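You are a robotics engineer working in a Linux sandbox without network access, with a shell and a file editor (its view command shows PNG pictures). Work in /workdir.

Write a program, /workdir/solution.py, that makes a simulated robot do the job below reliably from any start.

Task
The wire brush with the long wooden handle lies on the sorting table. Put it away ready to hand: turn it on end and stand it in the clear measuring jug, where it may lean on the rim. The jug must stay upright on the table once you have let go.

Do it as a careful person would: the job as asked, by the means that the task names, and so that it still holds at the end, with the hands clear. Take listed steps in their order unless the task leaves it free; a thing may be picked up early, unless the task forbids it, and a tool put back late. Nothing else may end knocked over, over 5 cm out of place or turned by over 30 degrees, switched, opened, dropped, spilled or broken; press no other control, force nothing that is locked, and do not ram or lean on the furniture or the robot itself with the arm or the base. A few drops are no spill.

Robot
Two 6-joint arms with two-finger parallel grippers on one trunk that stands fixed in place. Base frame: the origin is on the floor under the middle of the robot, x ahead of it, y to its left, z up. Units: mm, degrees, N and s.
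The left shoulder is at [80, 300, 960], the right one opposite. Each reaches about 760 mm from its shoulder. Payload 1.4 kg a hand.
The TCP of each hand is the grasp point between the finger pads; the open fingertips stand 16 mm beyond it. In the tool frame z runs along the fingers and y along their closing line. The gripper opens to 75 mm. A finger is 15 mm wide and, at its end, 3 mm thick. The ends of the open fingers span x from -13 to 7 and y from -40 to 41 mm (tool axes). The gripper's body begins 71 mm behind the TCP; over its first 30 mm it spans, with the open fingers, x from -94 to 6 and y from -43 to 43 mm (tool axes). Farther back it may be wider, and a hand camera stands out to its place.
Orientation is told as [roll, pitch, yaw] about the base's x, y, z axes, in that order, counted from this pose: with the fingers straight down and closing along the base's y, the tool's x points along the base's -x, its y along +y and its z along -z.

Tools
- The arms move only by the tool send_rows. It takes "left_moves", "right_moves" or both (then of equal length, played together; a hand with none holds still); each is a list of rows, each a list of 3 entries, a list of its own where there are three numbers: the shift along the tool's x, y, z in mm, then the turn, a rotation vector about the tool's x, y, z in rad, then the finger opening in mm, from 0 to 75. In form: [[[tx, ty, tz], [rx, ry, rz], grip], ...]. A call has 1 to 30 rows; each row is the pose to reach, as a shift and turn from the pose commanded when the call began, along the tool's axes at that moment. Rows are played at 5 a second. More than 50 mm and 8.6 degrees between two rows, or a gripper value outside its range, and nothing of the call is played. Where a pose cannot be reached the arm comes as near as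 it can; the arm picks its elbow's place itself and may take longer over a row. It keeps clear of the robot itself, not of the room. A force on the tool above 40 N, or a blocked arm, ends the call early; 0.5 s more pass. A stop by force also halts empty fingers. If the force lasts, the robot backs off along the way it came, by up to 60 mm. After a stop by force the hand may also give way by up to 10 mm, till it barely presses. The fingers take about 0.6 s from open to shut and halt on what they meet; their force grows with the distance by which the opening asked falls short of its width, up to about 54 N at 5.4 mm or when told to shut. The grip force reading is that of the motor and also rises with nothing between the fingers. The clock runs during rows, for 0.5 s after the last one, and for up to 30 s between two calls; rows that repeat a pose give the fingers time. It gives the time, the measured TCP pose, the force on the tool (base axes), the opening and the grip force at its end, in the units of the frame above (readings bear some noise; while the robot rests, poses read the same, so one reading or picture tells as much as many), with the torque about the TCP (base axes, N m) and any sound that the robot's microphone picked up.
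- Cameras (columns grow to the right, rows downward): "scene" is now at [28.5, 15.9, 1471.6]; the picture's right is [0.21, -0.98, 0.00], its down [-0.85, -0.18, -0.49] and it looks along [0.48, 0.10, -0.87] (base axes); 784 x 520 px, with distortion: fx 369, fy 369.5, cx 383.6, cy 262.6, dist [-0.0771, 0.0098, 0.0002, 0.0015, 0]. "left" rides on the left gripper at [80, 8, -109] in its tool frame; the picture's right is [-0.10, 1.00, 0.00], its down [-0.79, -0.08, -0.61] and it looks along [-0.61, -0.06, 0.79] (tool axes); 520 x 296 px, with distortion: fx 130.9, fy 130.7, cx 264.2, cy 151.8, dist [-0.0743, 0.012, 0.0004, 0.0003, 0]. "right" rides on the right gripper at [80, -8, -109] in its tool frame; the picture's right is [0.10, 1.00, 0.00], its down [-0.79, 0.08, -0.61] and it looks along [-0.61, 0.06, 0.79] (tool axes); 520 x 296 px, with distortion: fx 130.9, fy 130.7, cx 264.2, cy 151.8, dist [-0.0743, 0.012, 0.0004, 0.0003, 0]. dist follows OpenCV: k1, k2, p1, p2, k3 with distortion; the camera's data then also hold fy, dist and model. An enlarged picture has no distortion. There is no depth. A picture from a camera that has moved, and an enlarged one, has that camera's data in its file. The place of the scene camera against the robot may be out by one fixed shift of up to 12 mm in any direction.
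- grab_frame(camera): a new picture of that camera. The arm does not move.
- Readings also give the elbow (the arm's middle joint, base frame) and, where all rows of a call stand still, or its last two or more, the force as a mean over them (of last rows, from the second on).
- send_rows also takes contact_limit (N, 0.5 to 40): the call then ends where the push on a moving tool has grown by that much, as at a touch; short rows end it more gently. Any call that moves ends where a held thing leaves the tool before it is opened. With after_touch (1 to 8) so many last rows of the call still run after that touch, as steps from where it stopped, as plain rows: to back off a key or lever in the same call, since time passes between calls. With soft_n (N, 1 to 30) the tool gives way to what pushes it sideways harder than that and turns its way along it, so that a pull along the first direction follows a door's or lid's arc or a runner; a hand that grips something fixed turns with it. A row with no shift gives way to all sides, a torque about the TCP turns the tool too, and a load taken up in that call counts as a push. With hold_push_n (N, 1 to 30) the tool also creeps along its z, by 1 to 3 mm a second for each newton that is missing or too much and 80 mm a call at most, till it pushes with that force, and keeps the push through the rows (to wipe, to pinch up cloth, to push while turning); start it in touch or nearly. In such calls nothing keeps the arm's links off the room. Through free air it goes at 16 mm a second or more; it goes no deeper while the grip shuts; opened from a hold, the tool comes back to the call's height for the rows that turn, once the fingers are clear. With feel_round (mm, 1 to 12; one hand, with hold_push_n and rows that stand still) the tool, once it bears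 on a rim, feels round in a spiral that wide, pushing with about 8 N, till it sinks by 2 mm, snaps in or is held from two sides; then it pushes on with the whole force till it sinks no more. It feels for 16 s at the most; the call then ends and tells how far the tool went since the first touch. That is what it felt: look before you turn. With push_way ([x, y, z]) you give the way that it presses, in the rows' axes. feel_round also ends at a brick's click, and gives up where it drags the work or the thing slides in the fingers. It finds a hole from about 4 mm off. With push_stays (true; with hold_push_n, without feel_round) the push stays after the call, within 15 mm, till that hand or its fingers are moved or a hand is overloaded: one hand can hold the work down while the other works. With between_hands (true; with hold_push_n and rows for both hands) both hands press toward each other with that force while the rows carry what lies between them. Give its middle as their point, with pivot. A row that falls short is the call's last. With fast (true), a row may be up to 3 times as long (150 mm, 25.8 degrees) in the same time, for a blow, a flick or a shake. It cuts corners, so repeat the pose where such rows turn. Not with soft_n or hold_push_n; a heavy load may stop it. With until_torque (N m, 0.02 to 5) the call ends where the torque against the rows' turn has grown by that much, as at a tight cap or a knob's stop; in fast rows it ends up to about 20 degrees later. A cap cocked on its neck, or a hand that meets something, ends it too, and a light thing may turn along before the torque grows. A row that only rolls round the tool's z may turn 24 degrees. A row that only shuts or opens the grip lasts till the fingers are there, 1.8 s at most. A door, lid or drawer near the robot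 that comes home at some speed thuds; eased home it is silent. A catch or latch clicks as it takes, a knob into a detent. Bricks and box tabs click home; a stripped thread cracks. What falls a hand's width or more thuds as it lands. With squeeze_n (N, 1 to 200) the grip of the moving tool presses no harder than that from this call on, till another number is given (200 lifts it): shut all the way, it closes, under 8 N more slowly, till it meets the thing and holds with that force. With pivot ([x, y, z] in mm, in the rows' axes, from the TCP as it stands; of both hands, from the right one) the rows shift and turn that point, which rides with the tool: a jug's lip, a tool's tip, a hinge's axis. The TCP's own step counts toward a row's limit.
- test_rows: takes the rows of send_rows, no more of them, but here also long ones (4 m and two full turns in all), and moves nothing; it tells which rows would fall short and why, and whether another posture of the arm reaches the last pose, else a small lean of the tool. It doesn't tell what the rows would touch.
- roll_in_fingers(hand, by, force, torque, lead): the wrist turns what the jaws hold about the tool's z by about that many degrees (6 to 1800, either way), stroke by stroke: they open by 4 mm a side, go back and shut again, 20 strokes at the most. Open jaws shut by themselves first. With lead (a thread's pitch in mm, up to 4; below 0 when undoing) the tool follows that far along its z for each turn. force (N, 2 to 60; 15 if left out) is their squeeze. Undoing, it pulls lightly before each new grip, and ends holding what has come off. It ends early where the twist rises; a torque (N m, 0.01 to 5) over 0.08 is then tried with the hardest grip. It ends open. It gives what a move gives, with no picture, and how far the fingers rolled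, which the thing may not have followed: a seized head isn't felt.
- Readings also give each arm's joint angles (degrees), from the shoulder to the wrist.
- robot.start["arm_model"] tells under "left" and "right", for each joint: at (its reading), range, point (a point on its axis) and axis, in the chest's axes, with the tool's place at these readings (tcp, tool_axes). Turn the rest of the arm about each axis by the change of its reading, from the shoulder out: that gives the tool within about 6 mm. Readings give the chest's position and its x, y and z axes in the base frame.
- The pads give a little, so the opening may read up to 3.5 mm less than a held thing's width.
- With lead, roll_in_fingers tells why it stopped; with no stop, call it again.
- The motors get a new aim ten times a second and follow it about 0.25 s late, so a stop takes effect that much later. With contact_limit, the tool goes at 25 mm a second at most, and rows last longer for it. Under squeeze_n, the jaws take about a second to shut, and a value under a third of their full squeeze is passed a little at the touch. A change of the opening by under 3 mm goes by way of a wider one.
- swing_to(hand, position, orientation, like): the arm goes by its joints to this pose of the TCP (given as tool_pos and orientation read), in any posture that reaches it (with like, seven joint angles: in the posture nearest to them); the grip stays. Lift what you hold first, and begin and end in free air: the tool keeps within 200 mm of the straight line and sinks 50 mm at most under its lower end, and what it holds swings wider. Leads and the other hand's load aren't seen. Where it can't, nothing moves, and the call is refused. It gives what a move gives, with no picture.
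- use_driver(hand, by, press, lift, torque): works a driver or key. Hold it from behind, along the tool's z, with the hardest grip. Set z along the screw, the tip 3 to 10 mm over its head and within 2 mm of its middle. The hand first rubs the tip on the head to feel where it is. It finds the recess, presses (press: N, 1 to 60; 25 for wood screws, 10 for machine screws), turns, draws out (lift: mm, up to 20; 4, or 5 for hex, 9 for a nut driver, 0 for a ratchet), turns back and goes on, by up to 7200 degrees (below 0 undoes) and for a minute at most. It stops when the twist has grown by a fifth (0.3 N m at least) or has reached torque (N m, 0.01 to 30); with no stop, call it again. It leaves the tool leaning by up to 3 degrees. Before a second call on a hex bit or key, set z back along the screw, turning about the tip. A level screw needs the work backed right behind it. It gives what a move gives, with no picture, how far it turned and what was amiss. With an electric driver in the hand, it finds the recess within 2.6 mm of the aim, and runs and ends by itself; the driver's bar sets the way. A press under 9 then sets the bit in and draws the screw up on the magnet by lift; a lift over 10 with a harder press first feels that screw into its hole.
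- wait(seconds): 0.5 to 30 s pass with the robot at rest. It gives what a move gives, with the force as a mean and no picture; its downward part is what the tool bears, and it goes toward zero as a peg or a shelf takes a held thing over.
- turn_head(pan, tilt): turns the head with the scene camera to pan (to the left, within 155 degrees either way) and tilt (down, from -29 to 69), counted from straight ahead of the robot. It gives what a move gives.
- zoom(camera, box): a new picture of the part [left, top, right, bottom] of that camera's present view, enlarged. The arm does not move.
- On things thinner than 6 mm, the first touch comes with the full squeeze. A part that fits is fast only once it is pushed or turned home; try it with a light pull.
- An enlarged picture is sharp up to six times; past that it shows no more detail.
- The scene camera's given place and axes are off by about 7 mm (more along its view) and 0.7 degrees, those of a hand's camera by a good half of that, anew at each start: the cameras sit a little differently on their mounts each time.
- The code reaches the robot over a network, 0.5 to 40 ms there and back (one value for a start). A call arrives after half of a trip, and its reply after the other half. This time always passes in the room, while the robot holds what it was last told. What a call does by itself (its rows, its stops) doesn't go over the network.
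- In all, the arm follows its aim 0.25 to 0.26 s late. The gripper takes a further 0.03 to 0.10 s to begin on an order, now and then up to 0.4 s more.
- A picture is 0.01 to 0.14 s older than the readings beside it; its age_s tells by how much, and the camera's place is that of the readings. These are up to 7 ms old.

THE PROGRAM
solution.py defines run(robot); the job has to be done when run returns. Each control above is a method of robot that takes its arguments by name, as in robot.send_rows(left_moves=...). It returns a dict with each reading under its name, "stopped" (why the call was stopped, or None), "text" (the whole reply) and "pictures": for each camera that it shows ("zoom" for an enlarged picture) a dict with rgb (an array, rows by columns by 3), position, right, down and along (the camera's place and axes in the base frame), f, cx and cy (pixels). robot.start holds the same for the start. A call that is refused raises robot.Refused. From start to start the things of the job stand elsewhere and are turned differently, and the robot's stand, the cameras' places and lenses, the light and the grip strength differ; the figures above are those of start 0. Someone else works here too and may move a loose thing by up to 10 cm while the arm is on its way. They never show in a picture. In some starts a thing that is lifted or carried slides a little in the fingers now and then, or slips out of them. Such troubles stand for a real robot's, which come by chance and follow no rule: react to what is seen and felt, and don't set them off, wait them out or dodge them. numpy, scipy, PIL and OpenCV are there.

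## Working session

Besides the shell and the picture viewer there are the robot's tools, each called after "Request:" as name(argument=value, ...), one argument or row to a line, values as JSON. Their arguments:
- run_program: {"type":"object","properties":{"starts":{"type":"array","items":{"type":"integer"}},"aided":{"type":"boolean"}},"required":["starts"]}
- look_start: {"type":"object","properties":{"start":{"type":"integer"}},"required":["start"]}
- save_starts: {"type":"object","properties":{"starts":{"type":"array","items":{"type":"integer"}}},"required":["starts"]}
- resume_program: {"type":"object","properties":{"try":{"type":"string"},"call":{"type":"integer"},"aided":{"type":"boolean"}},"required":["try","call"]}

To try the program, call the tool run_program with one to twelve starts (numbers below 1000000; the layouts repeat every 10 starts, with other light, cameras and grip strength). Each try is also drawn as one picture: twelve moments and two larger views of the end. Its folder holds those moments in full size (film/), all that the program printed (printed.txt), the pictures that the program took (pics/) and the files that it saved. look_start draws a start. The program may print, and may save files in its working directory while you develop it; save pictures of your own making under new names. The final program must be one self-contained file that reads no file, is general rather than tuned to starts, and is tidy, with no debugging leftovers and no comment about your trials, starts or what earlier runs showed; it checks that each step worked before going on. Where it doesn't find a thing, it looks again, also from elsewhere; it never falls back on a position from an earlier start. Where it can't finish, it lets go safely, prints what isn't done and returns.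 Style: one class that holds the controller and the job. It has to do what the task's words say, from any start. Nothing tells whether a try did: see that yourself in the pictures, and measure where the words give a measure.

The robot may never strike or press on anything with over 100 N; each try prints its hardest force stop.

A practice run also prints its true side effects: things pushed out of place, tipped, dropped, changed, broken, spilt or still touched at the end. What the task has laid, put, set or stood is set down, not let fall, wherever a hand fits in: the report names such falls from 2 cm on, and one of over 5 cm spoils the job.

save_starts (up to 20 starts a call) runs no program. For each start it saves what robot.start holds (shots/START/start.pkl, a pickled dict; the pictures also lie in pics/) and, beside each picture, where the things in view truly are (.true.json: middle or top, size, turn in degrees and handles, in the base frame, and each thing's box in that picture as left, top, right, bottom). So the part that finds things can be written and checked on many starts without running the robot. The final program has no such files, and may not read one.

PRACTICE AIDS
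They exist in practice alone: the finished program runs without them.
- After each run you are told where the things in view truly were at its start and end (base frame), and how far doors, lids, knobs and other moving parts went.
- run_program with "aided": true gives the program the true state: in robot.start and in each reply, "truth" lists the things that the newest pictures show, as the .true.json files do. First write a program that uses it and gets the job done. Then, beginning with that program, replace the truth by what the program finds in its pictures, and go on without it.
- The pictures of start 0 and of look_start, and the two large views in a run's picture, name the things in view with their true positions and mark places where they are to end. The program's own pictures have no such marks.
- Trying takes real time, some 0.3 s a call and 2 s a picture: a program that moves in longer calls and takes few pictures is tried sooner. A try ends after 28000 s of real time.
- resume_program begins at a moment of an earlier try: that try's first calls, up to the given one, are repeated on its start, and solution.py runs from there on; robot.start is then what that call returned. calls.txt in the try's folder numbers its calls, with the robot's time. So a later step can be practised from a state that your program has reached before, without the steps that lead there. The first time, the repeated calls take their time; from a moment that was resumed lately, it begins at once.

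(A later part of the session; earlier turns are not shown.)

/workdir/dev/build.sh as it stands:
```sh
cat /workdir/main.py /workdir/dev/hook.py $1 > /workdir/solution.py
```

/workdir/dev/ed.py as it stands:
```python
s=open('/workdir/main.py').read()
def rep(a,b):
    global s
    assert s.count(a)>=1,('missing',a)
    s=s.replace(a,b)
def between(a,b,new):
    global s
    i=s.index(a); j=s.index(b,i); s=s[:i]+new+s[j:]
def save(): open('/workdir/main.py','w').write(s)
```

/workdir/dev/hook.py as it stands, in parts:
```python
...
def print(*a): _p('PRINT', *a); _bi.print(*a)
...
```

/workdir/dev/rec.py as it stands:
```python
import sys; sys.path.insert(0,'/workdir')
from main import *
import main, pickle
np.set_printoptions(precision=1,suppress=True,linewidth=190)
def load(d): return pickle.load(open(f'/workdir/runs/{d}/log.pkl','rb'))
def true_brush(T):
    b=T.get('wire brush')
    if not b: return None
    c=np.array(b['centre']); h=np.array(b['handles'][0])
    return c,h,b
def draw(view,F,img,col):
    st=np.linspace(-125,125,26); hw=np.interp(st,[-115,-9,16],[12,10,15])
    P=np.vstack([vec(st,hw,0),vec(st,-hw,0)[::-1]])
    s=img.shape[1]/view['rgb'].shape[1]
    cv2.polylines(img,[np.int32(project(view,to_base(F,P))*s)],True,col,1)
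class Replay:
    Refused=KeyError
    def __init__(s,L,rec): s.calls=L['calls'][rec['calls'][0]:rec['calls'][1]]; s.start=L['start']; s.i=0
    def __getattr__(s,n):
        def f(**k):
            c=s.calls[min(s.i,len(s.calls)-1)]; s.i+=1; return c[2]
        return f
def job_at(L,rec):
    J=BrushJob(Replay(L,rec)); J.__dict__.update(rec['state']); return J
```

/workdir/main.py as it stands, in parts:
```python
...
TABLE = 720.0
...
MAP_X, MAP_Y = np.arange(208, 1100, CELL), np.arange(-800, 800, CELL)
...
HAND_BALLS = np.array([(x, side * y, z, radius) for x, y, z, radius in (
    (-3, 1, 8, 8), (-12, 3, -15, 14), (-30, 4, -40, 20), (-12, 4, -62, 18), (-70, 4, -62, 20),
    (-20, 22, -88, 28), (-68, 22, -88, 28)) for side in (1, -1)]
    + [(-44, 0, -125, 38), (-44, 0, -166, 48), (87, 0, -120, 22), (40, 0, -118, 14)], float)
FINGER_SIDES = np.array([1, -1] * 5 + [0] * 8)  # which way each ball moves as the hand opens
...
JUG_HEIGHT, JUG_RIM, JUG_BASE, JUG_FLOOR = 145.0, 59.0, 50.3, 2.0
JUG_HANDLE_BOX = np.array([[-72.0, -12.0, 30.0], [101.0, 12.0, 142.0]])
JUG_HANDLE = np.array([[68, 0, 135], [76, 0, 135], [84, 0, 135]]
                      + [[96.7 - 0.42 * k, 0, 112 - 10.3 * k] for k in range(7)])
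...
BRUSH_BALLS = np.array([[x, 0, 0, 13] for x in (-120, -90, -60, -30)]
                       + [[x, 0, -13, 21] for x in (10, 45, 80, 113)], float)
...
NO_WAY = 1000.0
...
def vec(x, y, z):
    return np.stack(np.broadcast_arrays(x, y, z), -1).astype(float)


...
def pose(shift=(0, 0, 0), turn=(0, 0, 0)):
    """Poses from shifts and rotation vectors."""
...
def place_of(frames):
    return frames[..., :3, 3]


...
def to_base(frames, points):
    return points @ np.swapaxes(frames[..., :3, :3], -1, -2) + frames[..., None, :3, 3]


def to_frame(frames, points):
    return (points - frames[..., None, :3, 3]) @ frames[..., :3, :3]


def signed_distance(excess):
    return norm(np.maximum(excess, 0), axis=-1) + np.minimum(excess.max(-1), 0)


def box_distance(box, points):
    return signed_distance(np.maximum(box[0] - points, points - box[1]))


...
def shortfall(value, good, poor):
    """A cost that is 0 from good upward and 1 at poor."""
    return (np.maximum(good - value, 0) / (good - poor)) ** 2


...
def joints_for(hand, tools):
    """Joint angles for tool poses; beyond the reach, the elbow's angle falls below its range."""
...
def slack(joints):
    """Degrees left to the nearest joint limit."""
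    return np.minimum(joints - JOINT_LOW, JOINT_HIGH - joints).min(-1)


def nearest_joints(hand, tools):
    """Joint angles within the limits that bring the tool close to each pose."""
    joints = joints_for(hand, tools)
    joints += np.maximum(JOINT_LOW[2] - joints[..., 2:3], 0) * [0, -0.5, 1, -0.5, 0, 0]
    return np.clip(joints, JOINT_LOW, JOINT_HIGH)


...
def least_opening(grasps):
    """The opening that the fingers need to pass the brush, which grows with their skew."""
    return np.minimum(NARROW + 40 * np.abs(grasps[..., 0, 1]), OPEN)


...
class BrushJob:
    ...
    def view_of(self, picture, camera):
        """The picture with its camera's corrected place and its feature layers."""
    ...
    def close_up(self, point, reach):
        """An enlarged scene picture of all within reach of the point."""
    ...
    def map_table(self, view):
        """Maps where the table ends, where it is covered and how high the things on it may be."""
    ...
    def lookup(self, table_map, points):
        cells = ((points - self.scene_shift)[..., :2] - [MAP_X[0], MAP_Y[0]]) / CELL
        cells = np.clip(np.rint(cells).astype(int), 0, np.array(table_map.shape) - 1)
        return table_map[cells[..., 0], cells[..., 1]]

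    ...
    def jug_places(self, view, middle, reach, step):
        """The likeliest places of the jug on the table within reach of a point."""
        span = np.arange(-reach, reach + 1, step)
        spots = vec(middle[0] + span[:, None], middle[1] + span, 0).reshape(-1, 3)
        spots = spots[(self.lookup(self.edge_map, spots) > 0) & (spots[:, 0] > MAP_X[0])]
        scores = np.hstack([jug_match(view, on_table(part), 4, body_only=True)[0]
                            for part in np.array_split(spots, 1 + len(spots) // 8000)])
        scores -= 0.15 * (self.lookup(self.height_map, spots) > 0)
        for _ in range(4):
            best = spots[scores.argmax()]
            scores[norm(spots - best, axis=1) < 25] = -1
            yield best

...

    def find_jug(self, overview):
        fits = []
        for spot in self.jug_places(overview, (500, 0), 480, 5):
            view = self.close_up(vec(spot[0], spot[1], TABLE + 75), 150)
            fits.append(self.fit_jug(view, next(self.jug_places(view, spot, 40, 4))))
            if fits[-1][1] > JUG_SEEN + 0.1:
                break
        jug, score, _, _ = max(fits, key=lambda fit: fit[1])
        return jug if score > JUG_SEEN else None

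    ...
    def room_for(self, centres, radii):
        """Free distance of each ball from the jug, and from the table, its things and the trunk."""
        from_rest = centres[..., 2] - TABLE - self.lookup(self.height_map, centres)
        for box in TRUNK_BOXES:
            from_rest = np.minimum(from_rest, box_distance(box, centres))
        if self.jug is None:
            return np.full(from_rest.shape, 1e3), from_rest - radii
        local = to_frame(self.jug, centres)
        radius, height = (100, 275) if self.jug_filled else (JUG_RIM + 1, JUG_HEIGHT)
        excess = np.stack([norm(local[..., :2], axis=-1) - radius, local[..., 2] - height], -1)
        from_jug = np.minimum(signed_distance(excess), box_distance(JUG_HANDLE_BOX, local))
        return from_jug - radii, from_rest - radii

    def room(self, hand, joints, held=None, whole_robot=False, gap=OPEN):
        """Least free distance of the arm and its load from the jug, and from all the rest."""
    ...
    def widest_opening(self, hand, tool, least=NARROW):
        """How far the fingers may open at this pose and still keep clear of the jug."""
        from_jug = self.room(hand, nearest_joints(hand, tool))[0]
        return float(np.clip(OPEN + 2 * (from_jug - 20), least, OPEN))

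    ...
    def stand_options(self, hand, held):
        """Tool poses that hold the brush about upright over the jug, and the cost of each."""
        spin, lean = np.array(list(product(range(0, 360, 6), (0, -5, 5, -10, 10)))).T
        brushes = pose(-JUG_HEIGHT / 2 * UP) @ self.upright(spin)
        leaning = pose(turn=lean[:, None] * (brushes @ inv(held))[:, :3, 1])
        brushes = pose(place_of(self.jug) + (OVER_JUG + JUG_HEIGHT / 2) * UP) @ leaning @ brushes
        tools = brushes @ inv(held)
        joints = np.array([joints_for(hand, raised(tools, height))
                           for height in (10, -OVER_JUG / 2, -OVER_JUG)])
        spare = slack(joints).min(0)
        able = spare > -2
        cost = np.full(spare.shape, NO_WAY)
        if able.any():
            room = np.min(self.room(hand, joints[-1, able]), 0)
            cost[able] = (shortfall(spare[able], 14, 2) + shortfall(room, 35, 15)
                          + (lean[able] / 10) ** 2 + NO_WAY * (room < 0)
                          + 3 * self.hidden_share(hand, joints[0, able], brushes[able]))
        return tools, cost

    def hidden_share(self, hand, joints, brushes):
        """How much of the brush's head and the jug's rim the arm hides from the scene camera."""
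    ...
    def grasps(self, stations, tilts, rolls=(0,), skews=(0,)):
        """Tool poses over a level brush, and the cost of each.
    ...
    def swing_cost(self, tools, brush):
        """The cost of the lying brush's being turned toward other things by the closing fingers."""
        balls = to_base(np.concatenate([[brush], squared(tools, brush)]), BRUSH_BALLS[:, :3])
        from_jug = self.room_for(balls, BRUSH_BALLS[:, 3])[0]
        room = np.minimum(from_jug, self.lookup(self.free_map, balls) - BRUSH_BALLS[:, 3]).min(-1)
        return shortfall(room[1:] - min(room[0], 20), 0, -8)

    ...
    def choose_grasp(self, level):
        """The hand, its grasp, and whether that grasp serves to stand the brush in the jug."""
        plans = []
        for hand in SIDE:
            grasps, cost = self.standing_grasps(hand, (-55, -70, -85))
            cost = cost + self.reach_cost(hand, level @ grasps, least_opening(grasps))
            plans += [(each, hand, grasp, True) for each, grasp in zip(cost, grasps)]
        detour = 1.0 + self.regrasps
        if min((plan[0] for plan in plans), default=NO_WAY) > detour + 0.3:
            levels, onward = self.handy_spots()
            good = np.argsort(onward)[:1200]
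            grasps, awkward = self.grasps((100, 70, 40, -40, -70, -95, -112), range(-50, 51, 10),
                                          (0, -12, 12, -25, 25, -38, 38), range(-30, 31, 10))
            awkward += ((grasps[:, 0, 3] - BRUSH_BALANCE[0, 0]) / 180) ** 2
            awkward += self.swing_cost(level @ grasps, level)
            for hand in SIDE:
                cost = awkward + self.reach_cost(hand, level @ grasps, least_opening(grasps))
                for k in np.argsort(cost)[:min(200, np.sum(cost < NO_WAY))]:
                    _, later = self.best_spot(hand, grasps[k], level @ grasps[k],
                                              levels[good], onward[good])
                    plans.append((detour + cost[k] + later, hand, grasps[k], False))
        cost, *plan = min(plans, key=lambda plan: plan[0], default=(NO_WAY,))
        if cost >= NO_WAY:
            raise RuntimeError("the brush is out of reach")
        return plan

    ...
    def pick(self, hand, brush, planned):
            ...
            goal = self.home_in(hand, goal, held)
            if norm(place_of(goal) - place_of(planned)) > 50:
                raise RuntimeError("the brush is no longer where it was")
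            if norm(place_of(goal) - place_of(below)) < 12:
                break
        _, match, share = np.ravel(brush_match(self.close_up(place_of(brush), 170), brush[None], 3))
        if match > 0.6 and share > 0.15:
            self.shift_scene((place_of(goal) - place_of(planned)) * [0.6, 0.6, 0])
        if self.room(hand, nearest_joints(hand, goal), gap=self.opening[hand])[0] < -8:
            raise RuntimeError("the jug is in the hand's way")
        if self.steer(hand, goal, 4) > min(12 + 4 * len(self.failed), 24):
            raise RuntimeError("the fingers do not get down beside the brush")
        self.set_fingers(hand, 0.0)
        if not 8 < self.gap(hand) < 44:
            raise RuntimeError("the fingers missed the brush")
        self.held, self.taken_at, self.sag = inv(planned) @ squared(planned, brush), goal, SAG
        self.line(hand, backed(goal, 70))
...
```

View /tmp/j.png

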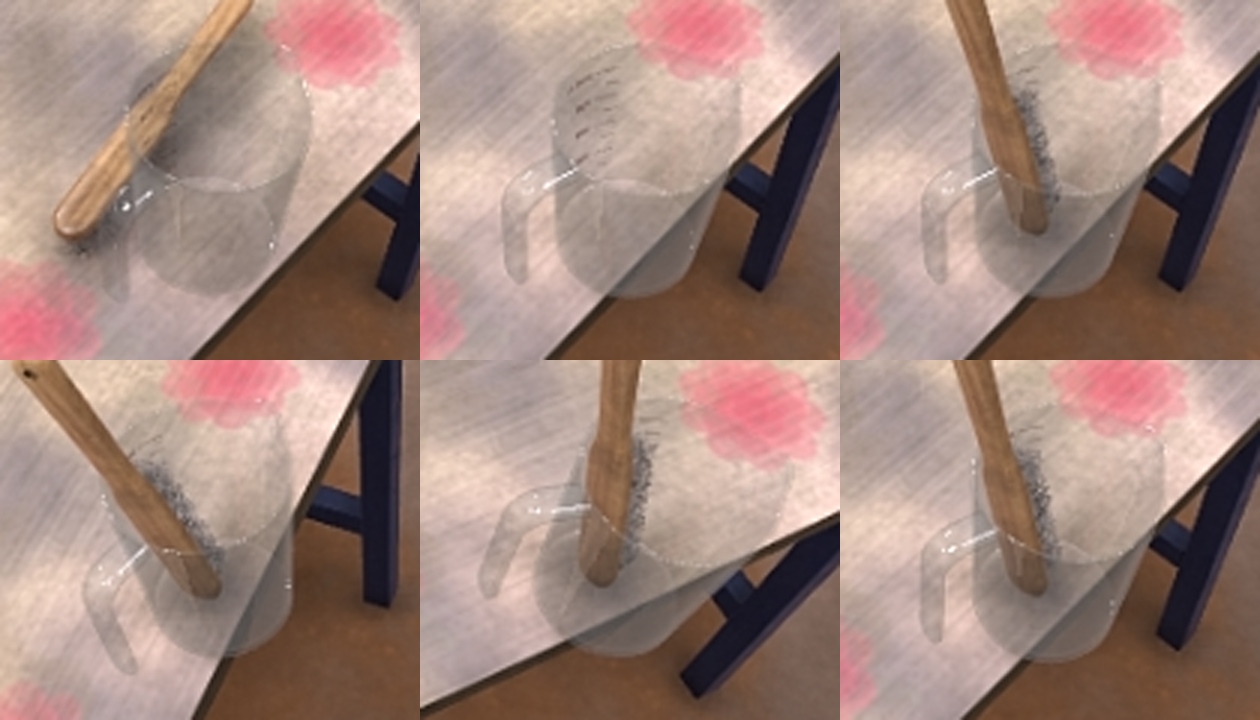

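```bash
cd /workdir/dev; cat > e7.py <<'E'
from ed import *
rep('''(self.lookup(self.edge_map, spots) > 0) & (spots[:, 0] > MAP_X[0])]''','''(self.lookup(self.edge_map, spots) > -50) & (spots[:, 0] > MAP_X[0])]''')
between('''    def find_jug(self, overview):''','''            view = self.close_up(vec(spot[0], spot[1], TABLE + 75), 150)''','''    def find_jug(self, overview):
        fits, known = [], [] if self.jug is None else [place_of(self.jug)]
        for spot in (*known, *self.jug_places(overview, (500, 0), 480, 5)):
''')
between('''        radius, height = (100, 275) if self.jug_filled''','''        excess = np.stack''','''        wall = np.interp(local[..., 2], (0, JUG_HEIGHT), (JUG_BASE, JUG_RIM)) + 1
        radius, height = (100, 275) if self.jug_filled else (wall, JUG_HEIGHT)
''')
rep('''        from_jug = np.minimum(signed_distance(excess), box_distance(JUG_HANDLE_BOX, local))
''','''        from_jug = signed_distance(excess)
        for box in (JUG_HANDLE_BOX, JUG_SPOUT_BOX):
            from_jug = np.minimum(from_jug, box_distance(box, local))
''')
rep('''JUG_HANDLE_BOX = np.array([[-72.0, -12.0, 30.0], [101.0, 12.0, 142.0]])
''','''JUG_HANDLE_BOX = np.array([[0.0, -12.0, 30.0], [101.0, 12.0, 142.0]])
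JUG_SPOUT_BOX = np.array([[-72.0, -12.0, 105.0], [0.0, 12.0, 145.0]])
''')
rep('''        return tools, cost

    def swing_cost''','''        brush = to_base(pose(turn=(self.rest[1], 0, 0)), BRUSH_BALLS[:, :3])
        body = HAND_BALLS[FINGER_SIDES == 0]
        apart = norm(to_base(tools, body[:, :3])[:, :, None] - brush, axis=-1)
        apart = (apart - body[:, 3:] - BRUSH_BALLS[:, 3]).min((1, 2))
        return tools, cost + shortfall(apart, 15, 8) + NO_WAY * (apart < 0)

    def swing_cost''')
rep('''min(room[0], 20), 0, -8)''','''min(room[0], 20), 0, -2)''')
rep('''self.grasps((100, 70, 40, -40, -70, -95, -112), range(-50, 51, 10),
                                          (0, -12, 12, -25, 25, -38, 38), range(-30, 31, 10))''','''self.grasps((118, 100, 70, 40, 15, -15, -40, -70, -95, -112),
                                          range(-50, 51, 10), (0, -12, 12, -25, 25, -38, 38),
                                          range(-30, 31, 10))''')
rep('''        if self.room(hand, nearest_joints(hand, goal), gap=self.opening[hand])[0] < -8:''','''        elif self.room(hand, nearest_joints(hand, goal), gap=self.opening[hand])[0] < -8:''')
save()
E
python e7.py; cat > tight.py <<'E'
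from rec import *
import time
cases=[('018_start89',1),('018_start89',2),('019_start89',4),('018_start97',1),('018_start77',1),('017_start99',1),('017_start99',2),('016_start69',0),('017_start79',1),('018_start79',1),('018_start99',0),('018_start77',0),('018_start70',0),('018_start84',0)]
for run,k in cases:
    L=load(run); r=[r for r in L['rec'] if r['name']=='choose_grasp'][k]; J=job_at(L,r); J.failed=[]
    J.map_table(J.view_of(J.scene,'scene')); level=r['args'][0]; t0=time.time()
    print(run,k,J.rest,'jug in brush frame',to_frame(level,place_of(J.jug)[None])[0,:2])
    for _ in range(2):
        try: hand,g,s=J.choose_grasp(level)
        except RuntimeError as e: print('  ',e); break
        t=level@g; op=J.widest_opening(hand,t,least_opening(g))
        print('   ',hand,s,g[:3,3],'z',g[:3,2]*10,'skew',round(np.degrees(np.arcsin(g[0,1]))),'open',round(op),'room',np.array(J.room(hand,joints_for(hand,t),gap=op)),'slack',slack(joints_for(hand,t)).round(),'swing',J.swing_cost(t[None],level),f'{time.time()-t0:.0f}s')
        J.failed.append(t)
E
python tight.py
```

```text
018_start89 1 (7.0, 180.0) jug in brush frame [73.6 80.1]
    left False [-15.6  -1.8   8.8] z [-6.7  3.9 -6.3] skew -20 open 63 room [10.7  4.1] slack 10.0 swing [0.] 3s
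    left False [15.  -3.8  8.2] z [-6.4  3.2 -6.9] skew 0 open 50 room [11.7  6.4] slack 21.0 swing [0.] 6s
018_start89 2 (7.0, 180.0) jug in brush frame [70.3 72.2]
    left False [-16.3  -3.6   8.2] z [-6.3  5.2 -5.8] skew -18 open 62 room [17.3  2.7] slack 6.0 swing [0.] 2s
    left False [-16.3  -3.6   8.2] z [-6.3  5.2 -5.8] skew -18 open 62 room [17.3  2.7] slack 6.0 swing [0.] 5s
019_start89 4 (7.0, 180.0) jug in brush frame [65.8 69. ]
    left False [118.   -3.8   8.2] z [-5.   3.7 -7.8] skew 0 open 50 room [4.9 5.2] slack 52.0 swing [0.] 2s
    left False [14.3 -3.7  8.2] z [-5.8  4.3 -6.9] skew -9 open 56 room [1.1 5. ] slack 15.0 swing [0.] 4s
018_start97 1 (33.0, 0.0) jug in brush frame [71.6 79.3]
    left False [118.    2.5  -5.4] z [-5.   3.7 -7.8] skew 0 open 50 room [ 3.3 17.7] slack 32.0 swing [0.] 1s
    left False [15.   3.7 -4.7] z [-7.7  4.  -5.1] skew 0 open 50 room [ 7.6 14.5] slack 15.0 swing [0.] 2s
018_start77 1 (15.0, 84.0) jug in brush frame [ -8.2 153.7]
    left False [70.  12.9  1. ] z [-6.4  0.  -7.7] skew 0 open 72 room [41.8 17.8] slack 58.0 swing [0.] 4s
    left False [-15.   0.   1.] z [-6.3  1.1 -7.7] skew -10 open 72 room [34.9 17.8] slack 22.0 swing [0.] 9s
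017_start99 1 (33.0, 0.0) jug in brush frame [37.9 88.6]
    right False [100.   0.  -6.] z [-5.   0.  -8.7] skew 0 open 70 room [19.7 24.6] slack 6.0 swing [0.] 3s
    right False [100.   0.  -6.] z [-5.   0.  -8.7] skew 0 open 70 room [19.7 24.6] slack 6.0 swing [0.] 6s
017_start99 2 (33.0, 0.0) jug in brush frame [37.7 83.9]
    right False [100.   0.  -6.] z [-5.   0.  -8.7] skew 0 open 65 room [18.7 24.6] slack 10.0 swing [0.] 3s
    right False [100.   0.  -6.] z [-5.   0.  -8.7] skew 0 open 65 room [18.7 24.6] slack 10.0 swing [0.] 6s
016_start69 0 (33.0, 0.0) jug in brush frame [121.3  89.5]
    left False [40.   2.5 -5.4] z [-7.7  2.7 -5.8] skew 0 open 50 room [15.5 15.1] slack 5.0 swing [0.] 1s
    left False [70.4  2.5 -5.4] z [-7.1  4.  -5.8] skew -9 open 56 room [11.7 15.1] slack 15.0 swing [0.] 2s
017_start79 1 (33.0, 0.0) jug in brush frame [139.7  81.5]
    left False [70.4  2.5 -5.4] z [-7.1  4.  -5.8] skew -9 open 56 room [ 8.3 15.1] slack 9.0 swing [0.] 1s
    left False [70.4  2.5 -5.4] z [-7.1  4.  -5.8] skew -9 open 56 room [ 8.3 15.1] slack 9.0 swing [0.] 2s
018_start79 1 (33.0, 0.0) jug in brush frame [-253.8  138.5]
    left True [-55.   0.  -6.] z [ 1.7  0.  -9.8] skew 0 open 72 room [65.7 24.6] slack 12.0 swing [0.] 0s
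    left True [-70.   0.  -6.] z [  0.   0. -10.] skew 0 open 72 room [59.8 25. ] slack 26.0 swing [0.] 0s
018_start99 0 (33.0, 0.0) jug in brush frame [ 84.9 132.2]
    left False [70.   1.2 -5.9] z [-6.4  1.6 -7.5] skew 0 open 68 room [19.9 21.7] slack 31.0 swing [0.] 3s
    left False [40.   1.2 -5.9] z [-6.4  1.6 -7.5] skew 0 open 71 room [19.9 21.5] slack 15.0 swing [0.] 6s
018_start77 0 (33.0, 0.0) jug in brush frame [ 39.2 131.6]
    left False [70.   1.2 -5.9] z [-6.4  1.6 -7.5] skew 0 open 72 room [30.6 21.3] slack 43.0 swing [0.] 3s
    left False [15.   1.2 -5.9] z [-6.4  1.6 -7.5] skew 0 open 72 room [27.5 21.3] slack 16.0 swing [0.] 7s
018_start70 0 (33.0, 0.0) jug in brush frame [-225.9  105.1]
    right False [-40.   0.  -6.] z [ 6.3  1.1 -7.7] skew -10 open 72 room [56.2 28.8] slack 14.0 swing [0.] 3s
    right False [-40.   0.  -6.] z [ 6.3  1.1 -7.7] skew -10 open 72 room [56.2 28.8] slack 14.0 swing [0.] 5s
018_start84 0 (33.0, 0.0) jug in brush frame [  -0.5 -246.6]
    right False [70.  0. -6.] z [-6.4  0.  -7.7] skew 0 open 72 room [121.7  28.8] slack 53.0 swing [0.] 2s
    right False [15.  0. -6.] z [-5.   0.  -8.7] skew 0 open 72 room [114.6  27.6] slack 15.0 swing [0.] 5s
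```

```bash
cd /workdir/dev; cat > e8.py <<'E'
from ed import *
rep('''        from_jug = signed_distance(excess)
        for box in (JUG_HANDLE_BOX, JUG_SPOUT_BOX):
            from_jug = np.minimum(from_jug, box_distance(box, local))
''','''        from_jug = np.minimum(signed_distance(excess), box_distance(JUG_HANDLE_BOX, local))
''')
rep('''JUG_HANDLE_BOX = np.array([[0.0, -12.0, 30.0], [101.0, 12.0, 142.0]])
JUG_SPOUT_BOX = np.array([[-72.0, -12.0, 105.0], [0.0, 12.0, 145.0]])
''','''JUG_HANDLE_BOX = np.array([[-72.0, -12.0, 30.0], [101.0, 12.0, 142.0]])  # from spout to handle
''')
save()
E
python e8.py; python tight.py | head -27; cd ..; sh dev/build.sh; cp main.py dev/main_v6.py; awk 'length>100' main.py
```

```text
018_start89 1 (7.0, 180.0) jug in brush frame [73.6 80.1]
    left False [-15.6  -1.8   8.8] z [-6.7  3.9 -6.3] skew -20 open 63 room [10.7  4.1] slack 10.0 swing [0.] 2s
    left False [15.  -3.8  8.2] z [-6.4  3.2 -6.9] skew 0 open 50 room [11.7  6.4] slack 21.0 swing [0.] 3s
018_start89 2 (7.0, 180.0) jug in brush frame [70.3 72.2]
    left False [-16.3  -3.6   8.2] z [-6.3  5.2 -5.8] skew -18 open 62 room [17.3  2.7] slack 6.0 swing [0.] 1s
    left False [-16.3  -3.6   8.2] z [-6.3  5.2 -5.8] skew -18 open 62 room [17.3  2.7] slack 6.0 swing [0.] 2s
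019_start89 4 (7.0, 180.0) jug in brush frame [65.8 69. ]
    left False [14.3 -3.7  8.2] z [-5.8  4.3 -6.9] skew -9 open 56 room [1.1 5. ] slack 15.0 swing [0.] 1s
    left False [15.  -5.5  7.1] z [-6.4  4.7 -6. ] skew 0 open 50 room [13.6  0.8] slack 25.0 swing [0.] 2s
018_start97 1 (33.0, 0.0) jug in brush frame [71.6 79.3]
    left False [118.    2.5  -5.4] z [-5.   3.7 -7.8] skew 0 open 50 room [ 3.3 17.7] slack 32.0 swing [0.] 1s
    left False [15.   3.7 -4.7] z [-7.7  4.  -5.1] skew 0 open 50 room [ 7.6 14.5] slack 15.0 swing [0.] 2s
018_start77 1 (15.0, 84.0) jug in brush frame [ -8.2 153.7]
    left False [70.  12.9  1. ] z [-6.4  0.  -7.7] skew 0 open 72 room [41.8 17.8] slack 58.0 swing [0.] 3s
    left False [-15.   0.   1.] z [-6.3  1.1 -7.7] skew -10 open 72 room [34.9 17.8] slack 22.0 swing [0.] 7s
017_start99 1 (33.0, 0.0) jug in brush frame [37.9 88.6]
    right False [118.   0.  -6.] z [-5.   0.  -8.7] skew 0 open 65 room [18.4 24.6] slack 7.0 swing [0.] 2s
    right False [118.   0.  -6.] z [-5.   0.  -8.7] skew 0 open 65 room [18.4 24.6] slack 7.0 swing [0.] 5s
017_start99 2 (33.0, 0.0) jug in brush frame [37.7 83.9]
    right False [118.   0.  -6.] z [-3.4  0.  -9.4] skew 0 open 62 room [17.7 24.5] slack 8.0 swing [0.] 2s
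    right False [118.   0.  -6.] z [-3.4  0.  -9.4] skew 0 open 62 room [17.7 24.5] slack 8.0 swing [0.] 4s
016_start69 0 (33.0, 0.0) jug in brush frame [121.3  89.5]
    left False [40.   2.5 -5.4] z [-7.7  2.7 -5.8] skew 0 open 50 room [15.5 15.1] slack 5.0 swing [0.] 1s
    left False [70.4  2.5 -5.4] z [-7.1  4.  -5.8] skew -9 open 56 room [11.7 15.1] slack 15.0 swing [0.] 2s
017_start79 1 (33.0, 0.0) jug in brush frame [139.7  81.5]
    left False [70.4  2.5 -5.4] z [-7.1  4.  -5.8] skew -9 open 56 room [ 8.3 15.1] slack 9.0 swing [0.] 1s
    left False [70.4  2.5 -5.4] z [-7.1  4.  -5.8] skew -9 open 56 room [ 8.3 15.1] slack 9.0 swing [0.] 1s
```

Request:
resume_program(
  try="018_start89",
  call=25,
  aided=true,
)

```text
start 89: the program ran to its end; ended at 149 s after 76 calls; force stops 0; side effects: none; picture: runs/021_start89/film.png
truly, at the start (base frame, mm): wire brush middle [646.0, -1.0, 740.0], turned 150.0 degrees; measuring jug middle [511.0, -87.0, 792.0], turned -71.0 degrees; buckle middle [384.0, 527.0, 744.0], turned -90.0 degrees; buckle middle [455.0, 521.0, 745.0], turned 72.0 degrees; buckle middle [411.0, 560.0, 754.0], turned -46.0 degrees; buckle middle [348.0, 560.0, 751.0], turned -37.0 degrees; buckle middle [534.0, 529.0, 739.0], turned 106.0 degrees; buckle middle [494.0, 559.0, 745.0], turned 98.0 degrees; buckle middle [456.0, 588.0, 752.0], turned 17.0 degrees; buckle middle [287.0, 566.0, 740.0], turned -49.0 degrees; buckle middle [320.0, 601.0, 762.0], turned 111.0 degrees; buckle middle [562.0, 563.0, 745.0], turned 173.0 degrees; buckle middle [512.0, 605.0, 746.0], turned 158.0 degrees; buckle middle [437.0, 644.0, 769.0], turned -75.0 degrees; buckle middle [383.0, 648.0, 775.0], turned 80.0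 degrees; buckle middle [317.0, 626.0, 736.0], turned 53.0 degrees
truly, at the end (base frame, mm): wire brush middle [502.0, -70.0, 856.0], turned -50.0 degrees; measuring jug middle [511.0, -87.0, 792.0], turned -71.0 degrees; buckle middle [350.0, 556.0, 747.0], turned -40.0 degrees; buckle middle [316.0, 604.0, 756.0], turned 108.0 degrees; buckle middle [287.0, 565.0, 738.0], turned -50.0 degrees; buckle middle [389.0, 527.0, 737.0], turned -86.0 degrees; buckle middle [411.0, 560.0, 752.0], turned -47.0 degrees; buckle middle [286.0, 641.0, 754.0], turned 23.0 degrees; buckle middle [325.0, 655.0, 762.0], turned 56.0 degrees; buckle middle [384.0, 644.0, 769.0], turned 81.0 degrees; buckle middle [454.0, 523.0, 740.0], turned 64.0 degrees; buckle middle [288.0, 683.0, 763.0], turned -29.0 degrees; buckle middle [346.0, 697.0, 775.0], turned 11.0 degrees; buckle middle [456.0, 586.0, 748.0], turned 26.0 degrees; buckle middle [439.0, 647.0, 764.0], turned -81.0 degrees; buckle middle [214.0, 676.0, 742.0], turned -135.0 degrees
Done: the brush stands in the upright jug.
```

Request:
resume_program(
  try="018_start97",
  call=16,
  aided=true,
)

```text
start 97: the program ran to its end; ended at 144 s after 83 calls; force stops 0; side effects: none; picture: runs/022_start97/film.png
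truly, at the start (base frame, mm): wire brush middle [604.0, 14.0, 740.0], turned 150.0 degrees; measuring jug middle [503.0, -71.0, 792.0], turned 133.0 degrees; buckle middle [419.0, 562.0, 744.0], turned -90.0 degrees; buckle middle [490.0, 556.0, 745.0], turned 72.0 degrees; buckle middle [383.0, 596.0, 751.0], turned -37.0 degrees; buckle middle [447.0, 595.0, 754.0], turned -46.0 degrees; buckle middle [323.0, 601.0, 740.0], turned -49.0 degrees; buckle middle [570.0, 564.0, 739.0], turned 106.0 degrees; buckle middle [529.0, 595.0, 745.0], turned 98.0 degrees; buckle middle [492.0, 624.0, 752.0], turned 17.0 degrees; buckle middle [355.0, 637.0, 762.0], turned 111.0 degrees; buckle middle [598.0, 598.0, 745.0], turned 173.0 degrees; buckle middle [548.0, 640.0, 746.0], turned 158.0 degrees; buckle middle [419.0, 684.0, 775.0], turned 80.0 degrees; buckle middle [322.0, 675.0, 757.0], turned 17.0 degrees; buckle middle [472.0, 679.0, 769.0], turned -75.0 degrees
truly, at the end (base frame, mm): wire brush middle [528.0, -91.0, 856.0], turned 100.0 degrees; measuring jug middle [502.0, -74.0, 792.0], turned 133.0 degrees; buckle middle [383.0, 596.0, 751.0], turned -37.0 degrees; buckle middle [323.0, 601.0, 740.0], turned -49.0 degrees; buckle middle [355.0, 637.0, 762.0], turned 111.0 degrees; buckle middle [419.0, 562.0, 744.0], turned -90.0 degrees; buckle middle [322.0, 675.0, 757.0], turned 17.0 degrees; buckle middle [447.0, 595.0, 754.0], turned -46.0 degrees; buckle middle [362.0, 691.0, 773.0], turned 43.0 degrees; buckle middle [419.0, 684.0, 775.0], turned 80.0 degrees; buckle middle [490.0, 556.0, 745.0], turned 72.0 degrees; buckle middle [422.0, 653.0, 746.0], turned 57.0 degrees; buckle middle [322.0, 720.0, 767.0], turned -32.0 degrees; buckle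 middle [382.0, 731.0, 784.0], turned 6.0 degrees; buckle middle [249.0, 711.0, 746.0], turned -134.0 degrees; buckle middle [401.0, 695.0, 750.0], turned 126.0 degrees
Done: the brush stands in the upright jug.
```

```bash
cd /workdir; cp main.py solution.py; python -c "import solution" && awk 'length>100' solution.py; grep -n "open(\|truth\|pickle" solution.py
```

```text
(no output)
```

Request:
run_program(
  starts=[1001,1002,1003,1005,1006,1008,1013,1016],
)

```text
start 1001: the program ran to its end; ended at 67 s after 47 calls; force stops 0; side effects: none; picture: runs/023_start1001/film.png
truly, at the start (base frame, mm): wire brush middle [555.0, -162.0, 740.0], turned 51.0 degrees; measuring jug middle [442.0, -48.0, 792.0], turned -36.0 degrees; buckle middle [419.0, 421.0, 744.0], turned -90.0 degrees; buckle middle [383.0, 454.0, 751.0], turned -37.0 degrees; buckle middle [490.0, 415.0, 745.0], turned 72.0 degrees; buckle middle [447.0, 454.0, 754.0], turned -46.0 degrees; buckle middle [323.0, 460.0, 740.0], turned -49.0 degrees; buckle middle [355.0, 495.0, 762.0], turned 111.0 degrees; buckle middle [492.0, 482.0, 752.0], turned 17.0 degrees; buckle middle [529.0, 453.0, 745.0], turned 98.0 degrees; buckle middle [422.0, 512.0, 746.0], turned 57.0 degrees; buckle middle [570.0, 423.0, 739.0], turned 106.0 degrees; buckle middle [419.0, 542.0, 775.0], turned 80.0 degrees; buckle middle [322.0, 534.0, 757.0], turned 17.0 degrees; buckle middle [362.0, 549.0, 773.0], turned 43.0 degrees; buckle middle [472.0, 538.0, 769.0], turned -75.0 degrees
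truly, at the end (base frame, mm): wire brush middle [469.0, -48.0, 854.0], turned 170.0 degrees; measuring jug middle [442.0, -48.0, 792.0], turned -36.0 degrees; buckle middle [362.0, 549.0, 773.0], turned 43.0 degrees; buckle middle [332.0, 620.0, 791.0], turned -129.0 degrees; buckle middle [355.0, 495.0, 762.0], turned 111.0 degrees; buckle middle [322.0, 534.0, 757.0], turned 17.0 degrees; buckle middle [322.0, 578.0, 767.0], turned -32.0 degrees; buckle middle [382.0, 590.0, 784.0], turned 6.0 degrees; buckle middle [286.0, 621.0, 772.0], turned 179.0 degrees; buckle middle [419.0, 542.0, 775.0], turned 80.0 degrees; buckle middle [323.0, 460.0, 740.0], turned -49.0 degrees; buckle middle [249.0, 570.0, 746.0], turned -134.0 degrees; buckle middle [350.0, 665.0, 800.0], turned 155.0 degrees; buckle middle [383.0, 454.0, 751.0], turned -37.0 degrees; buckle middle [431.0, 615.0, 790.0], turned -70.0 degrees; buckle middle [401.0, 553.0, 750.0], turned 126.0 degrees
Done: the brush stands in the upright jug.

start 1002: the program ran to its end; ended at 71 s after 50 calls; force stops 0; side effects: none; picture: runs/023_start1002/film.png
truly, at the start (base frame, mm): wire brush middle [613.0, -255.0, 740.0], turned 58.0 degrees; measuring jug middle [372.0, -33.0, 792.0], turned -167.0 degrees; buckle middle [419.0, 421.0, 744.0], turned -90.0 degrees; buckle middle [383.0, 454.0, 751.0], turned -37.0 degrees; buckle middle [490.0, 415.0, 745.0], turned 72.0 degrees; buckle middle [447.0, 454.0, 754.0], turned -46.0 degrees; buckle middle [323.0, 460.0, 740.0], turned -49.0 degrees; buckle middle [355.0, 495.0, 762.0], turned 111.0 degrees; buckle middle [492.0, 482.0, 752.0], turned 17.0 degrees; buckle middle [529.0, 453.0, 745.0], turned 98.0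 degrees; buckle middle [422.0, 512.0, 746.0], turned 57.0 degrees; buckle middle [570.0, 423.0, 739.0], turned 106.0 degrees; buckle middle [419.0, 542.0, 775.0], turned 80.0 degrees; buckle middle [322.0, 534.0, 757.0], turned 17.0 degrees; buckle middle [362.0, 549.0, 773.0], turned 43.0 degrees; buckle middle [472.0, 538.0, 769.0], turned -75.0 degrees
truly, at the end (base frame, mm): wire brush middle [389.0, -23.0, 856.0], turned -131.0 degrees; measuring jug middle [372.0, -33.0, 792.0], turned -167.0 degrees; buckle middle [362.0, 549.0, 773.0], turned 43.0 degrees; buckle middle [355.0, 495.0, 762.0], turned 111.0 degrees; buckle middle [332.0, 620.0, 791.0], turned -129.0 degrees; buckle middle [322.0, 534.0, 757.0], turned 17.0 degrees; buckle middle [322.0, 578.0, 767.0], turned -32.0 degrees; buckle middle [382.0, 590.0, 784.0], turned 6.0 degrees; buckle middle [286.0, 621.0, 772.0], turned 179.0 degrees; buckle middle [323.0, 460.0, 740.0], turned -49.0 degrees; buckle middle [419.0, 542.0, 775.0], turned 80.0 degrees; buckle middle [249.0, 570.0, 746.0], turned -134.0 degrees; buckle middle [383.0, 454.0, 751.0], turned -37.0 degrees; buckle middle [350.0, 665.0, 800.0], turned 155.0 degrees; buckle middle [401.0, 553.0, 750.0], turned 126.0 degrees; buckle middle [431.0, 615.0, 790.0], turned -70.0 degrees
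Done: the brush stands in the upright jug.

start 1003: the program ran to its end; ended at 94 s after 63 calls; force stops 0; side effects: none; picture: runs/023_start1003/film.png
truly, at the start (base frame, mm): wire brush middle [471.0, -171.0, 740.0], turned -41.0 degrees; measuring jug middle [348.0, 105.0, 792.0], turned 114.0 degrees; buckle middle [419.0, 486.0, 745.0], turned 72.0 degrees; buckle middle [348.0, 491.0, 744.0], turned -90.0 degrees; buckle middle [376.0, 525.0, 754.0], turned -46.0 degrees; buckle middle [499.0, 494.0, 739.0], turned 106.0 degrees; buckle middle [458.0, 524.0, 745.0], turned 98.0 degrees; buckle middle [313.0, 525.0, 751.0], turned -37.0 degrees; buckle middle [421.0, 553.0, 752.0], turned 17.0 degrees; buckle middle [527.0, 528.0, 745.0], turned 173.0 degrees; buckle middle [252.0, 531.0, 740.0], turned -49.0 degrees; buckle middle [477.0, 570.0, 746.0], turned 158.0 degrees; buckle middle [284.0, 566.0, 762.0], turned 111.0 degrees; buckle middle [401.0, 609.0, 769.0], turned -75.0 degrees; buckle middle [458.0, 598.0, 755.0], turned -111.0 degrees; buckle middle [348.0, 613.0, 775.0], turned 80.0 degrees
truly, at the end (base frame, mm): wire brush middle [318.0, 74.0, 855.0], turned 32.0 degrees; measuring jug middle [348.0, 105.0, 792.0], turned 114.0 degrees; buckle middle [284.0, 566.0, 762.0], turned 111.0 degrees; buckle middle [313.0, 525.0, 751.0], turned -37.0 degrees; buckle middle [291.0, 620.0, 773.0], turned 43.0 degrees; buckle middle [348.0, 491.0, 744.0], turned -90.0 degrees; buckle middle [348.0, 613.0, 775.0], turned 80.0 degrees; buckle middle [376.0, 525.0, 754.0], turned -46.0 degrees; buckle middle [252.0, 531.0, 740.0], turned -49.0 degrees; buckle middle [251.0, 604.0, 757.0], turned 17.0 degrees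; buckle middle [311.0, 661.0, 784.0], turned 6.0 degrees; buckle middle [401.0, 609.0, 769.0], turned -75.0 degrees; buckle middle [252.0, 649.0, 767.0], turned -32.0 degrees; buckle middle [330.0, 624.0, 750.0], turned 126.0 degrees; buckle middle [421.0, 553.0, 752.0], turned 17.0 degrees; buckle middle [262.0, 691.0, 791.0], turned -129.0 degrees
Setback: the brush is no longer where it was.
Done: the brush stands in the upright jug.

start 1005: the program ran to its end; ended at 70 s after 52 calls; force stops 0; side effects: none; picture: runs/023_start1005/film.png
truly, at the start (base frame, mm): wire brush middle [660.0, -163.0, 740.0], turned -2.0 degrees; measuring jug middle [432.0, 10.0, 792.0], turned 161.0 degrees; buckle middle [419.0, 491.0, 744.0], turned -90.0 degrees; buckle middle [490.0, 486.0, 745.0], turned 72.0 degrees; buckle middle [383.0, 525.0, 751.0], turned -37.0 degrees; buckle middle [447.0, 525.0, 754.0], turned -46.0 degrees; buckle middle [323.0, 531.0, 740.0], turned -49.0 degrees; buckle middle [529.0, 524.0, 745.0], turned 98.0 degrees; buckle middle [355.0, 566.0, 762.0], turned 111.0 degrees; buckle middle [570.0, 494.0, 739.0], turned 106.0 degrees; buckle middle [492.0, 553.0, 752.0], turned 17.0 degrees; buckle middle [419.0, 613.0, 775.0], turned 80.0 degrees; buckle middle [598.0, 528.0, 745.0], turned 173.0 degrees; buckle middle [548.0, 570.0, 746.0], turned 158.0 degrees; buckle middle [322.0, 604.0, 757.0], turned 17.0 degrees; buckle middle [472.0, 609.0, 769.0], turned -75.0 degrees
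truly, at the end (base frame, mm): wire brush middle [450.0, -28.0, 852.0], turned 87.0 degrees; measuring jug middle [432.0, 10.0, 792.0], turned 161.0 degrees; buckle middle [355.0, 566.0, 762.0], turned 111.0 degrees; buckle middle [323.0, 531.0, 740.0], turned -49.0 degrees; buckle middle [383.0, 525.0, 751.0], turned -37.0 degrees; buckle middle [322.0, 604.0, 757.0], turned 17.0 degrees; buckle middle [362.0, 620.0, 773.0], turned 43.0 degrees; buckle middle [419.0, 491.0, 744.0], turned -90.0 degrees; buckle middle [419.0, 613.0, 775.0], turned 80.0 degrees; buckle middle [322.0, 649.0, 767.0], turned -32.0 degrees; buckle middle [447.0, 525.0, 754.0], turned -46.0 degrees; buckle middle [382.0, 661.0, 784.0], turned 6.0 degrees; buckle middle [332.0, 691.0, 791.0], turned -129.0 degrees; buckle middle [249.0, 641.0, 746.0], turned -134.0 degrees; buckle middle [401.0, 624.0, 750.0], turned 126.0 degrees; buckle middle [286.0, 692.0, 772.0], turned 179.0 degrees
Done: the brush stands in the upright jug.

start 1006: the program ran to its end; ended at 135 s after 88 calls; force stops 0; side effects: none; picture: runs/023_start1006/film.png
truly, at the start (base frame, mm): wire brush middle [571.0, -167.0, 740.0], turned -162.0 degrees; measuring jug middle [564.0, 152.0, 792.0], turned 42.0 degrees
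truly, at the end (base frame, mm): wire brush middle [543.0, 109.0, 852.0], turned 83.0 degrees; measuring jug middle [564.0, 152.0, 792.0], turned 42.0 degrees
Setback: the brush is no longer where it was.
Done: the brush stands in the upright jug.

start 1008: the program ran to its end; ended at 95 s after 66 calls; force stops 0; side effects: none; picture: runs/023_start1008/film.png
truly, at the start (base frame, mm): wire brush middle [536.0, -183.0, 740.0], turned 92.0 degrees; measuring jug middle [525.0, 168.0, 792.0], turned -142.0 degrees
truly, at the end (base frame, mm): wire brush middle [500.0, 163.0, 853.0], turned 18.0 degrees; measuring jug middle [525.0, 168.0, 792.0], turned -142.0 degrees
Setback: the brush slipped out of the fingers.
Done: the brush stands in the upright jug.

start 1013: the program ran to its end; ended at 76 s after 52 calls; force stops 0; side effects: none; picture: runs/023_start1013/film.png
truly, at the start (base frame, mm): wire brush middle [471.0, -171.0, 740.0], turned -41.0 degrees; measuring jug middle [348.0, 105.0, 792.0], turned 114.0 degrees; buckle middle [419.0, 486.0, 745.0], turned 72.0 degrees; buckle middle [348.0, 491.0, 744.0], turned -90.0 degrees; buckle middle [376.0, 525.0, 754.0], turned -46.0 degrees; buckle middle [499.0, 494.0, 739.0], turned 106.0 degrees; buckle middle [458.0, 524.0, 745.0], turned 98.0 degrees; buckle middle [313.0, 525.0, 751.0], turned -37.0 degrees; buckle middle [421.0, 553.0, 752.0], turned 17.0 degrees; buckle middle [527.0, 528.0, 745.0], turned 173.0 degrees; buckle middle [252.0, 531.0, 740.0], turned -49.0 degrees; buckle middle [477.0, 570.0, 746.0], turned 158.0 degrees; buckle middle [284.0, 566.0, 762.0], turned 111.0 degrees; buckle middle [401.0, 609.0,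 769.0], turned -75.0 degrees; buckle middle [458.0, 598.0, 755.0], turned -111.0 degrees; buckle middle [348.0, 613.0, 775.0], turned 80.0 degrees
truly, at the end (base frame, mm): wire brush middle [317.0, 74.0, 855.0], turned 34.0 degrees; measuring jug middle [348.0, 105.0, 792.0], turned 114.0 degrees; buckle middle [284.0, 566.0, 762.0], turned 111.0 degrees; buckle middle [313.0, 525.0, 751.0], turned -37.0 degrees; buckle middle [291.0, 620.0, 773.0], turned 43.0 degrees; buckle middle [348.0, 491.0, 744.0], turned -90.0 degrees; buckle middle [348.0, 613.0, 775.0], turned 80.0 degrees; buckle middle [376.0, 525.0, 754.0], turned -46.0 degrees; buckle middle [252.0, 531.0, 740.0], turned -49.0 degrees; buckle middle [251.0, 604.0, 757.0], turned 17.0 degrees; buckle middle [311.0, 661.0, 784.0], turned 6.0 degrees; buckle middle [351.0, 583.0, 746.0], turned 57.0 degrees; buckle middle [401.0, 609.0, 769.0], turned -75.0 degrees; buckle middle [252.0, 649.0, 767.0], turned -32.0 degrees; buckle middle [330.0, 624.0, 750.0], turned 126.0 degrees; buckle middle [262.0, 691.0, 791.0], turned -129.0 degrees
Done: the brush stands in the upright jug.

start 1016: the program ran to its end; ended at 136 s after 91 calls; force stops 0; side effects: none; picture: runs/023_start1016/film.png
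truly, at the start (base frame, mm): wire brush middle [571.0, -167.0, 740.0], turned -162.0 degrees; measuring jug middle [564.0, 152.0, 792.0], turned 42.0 degrees
truly, at the end (base frame, mm): wire brush middle [546.0, 149.0, 856.0], turned -129.0 degrees; measuring jug middle [564.0, 152.0, 792.0], turned 42.0 degrees
Setback: the brush is no longer where it was.
Done: the brush stands in the upright jug.
```

```bash
cd /workdir && cmp solution.py main.py && wc solution.py && ls runs | tail -12
```

```text
 1126  6847 57105 solution.py
019_start89
020_start97
021_start89
022_start97
023_start1001
023_start1002
023_start1003
023_start1005
023_start1006
023_start1008
023_start1013
023_start1016
```

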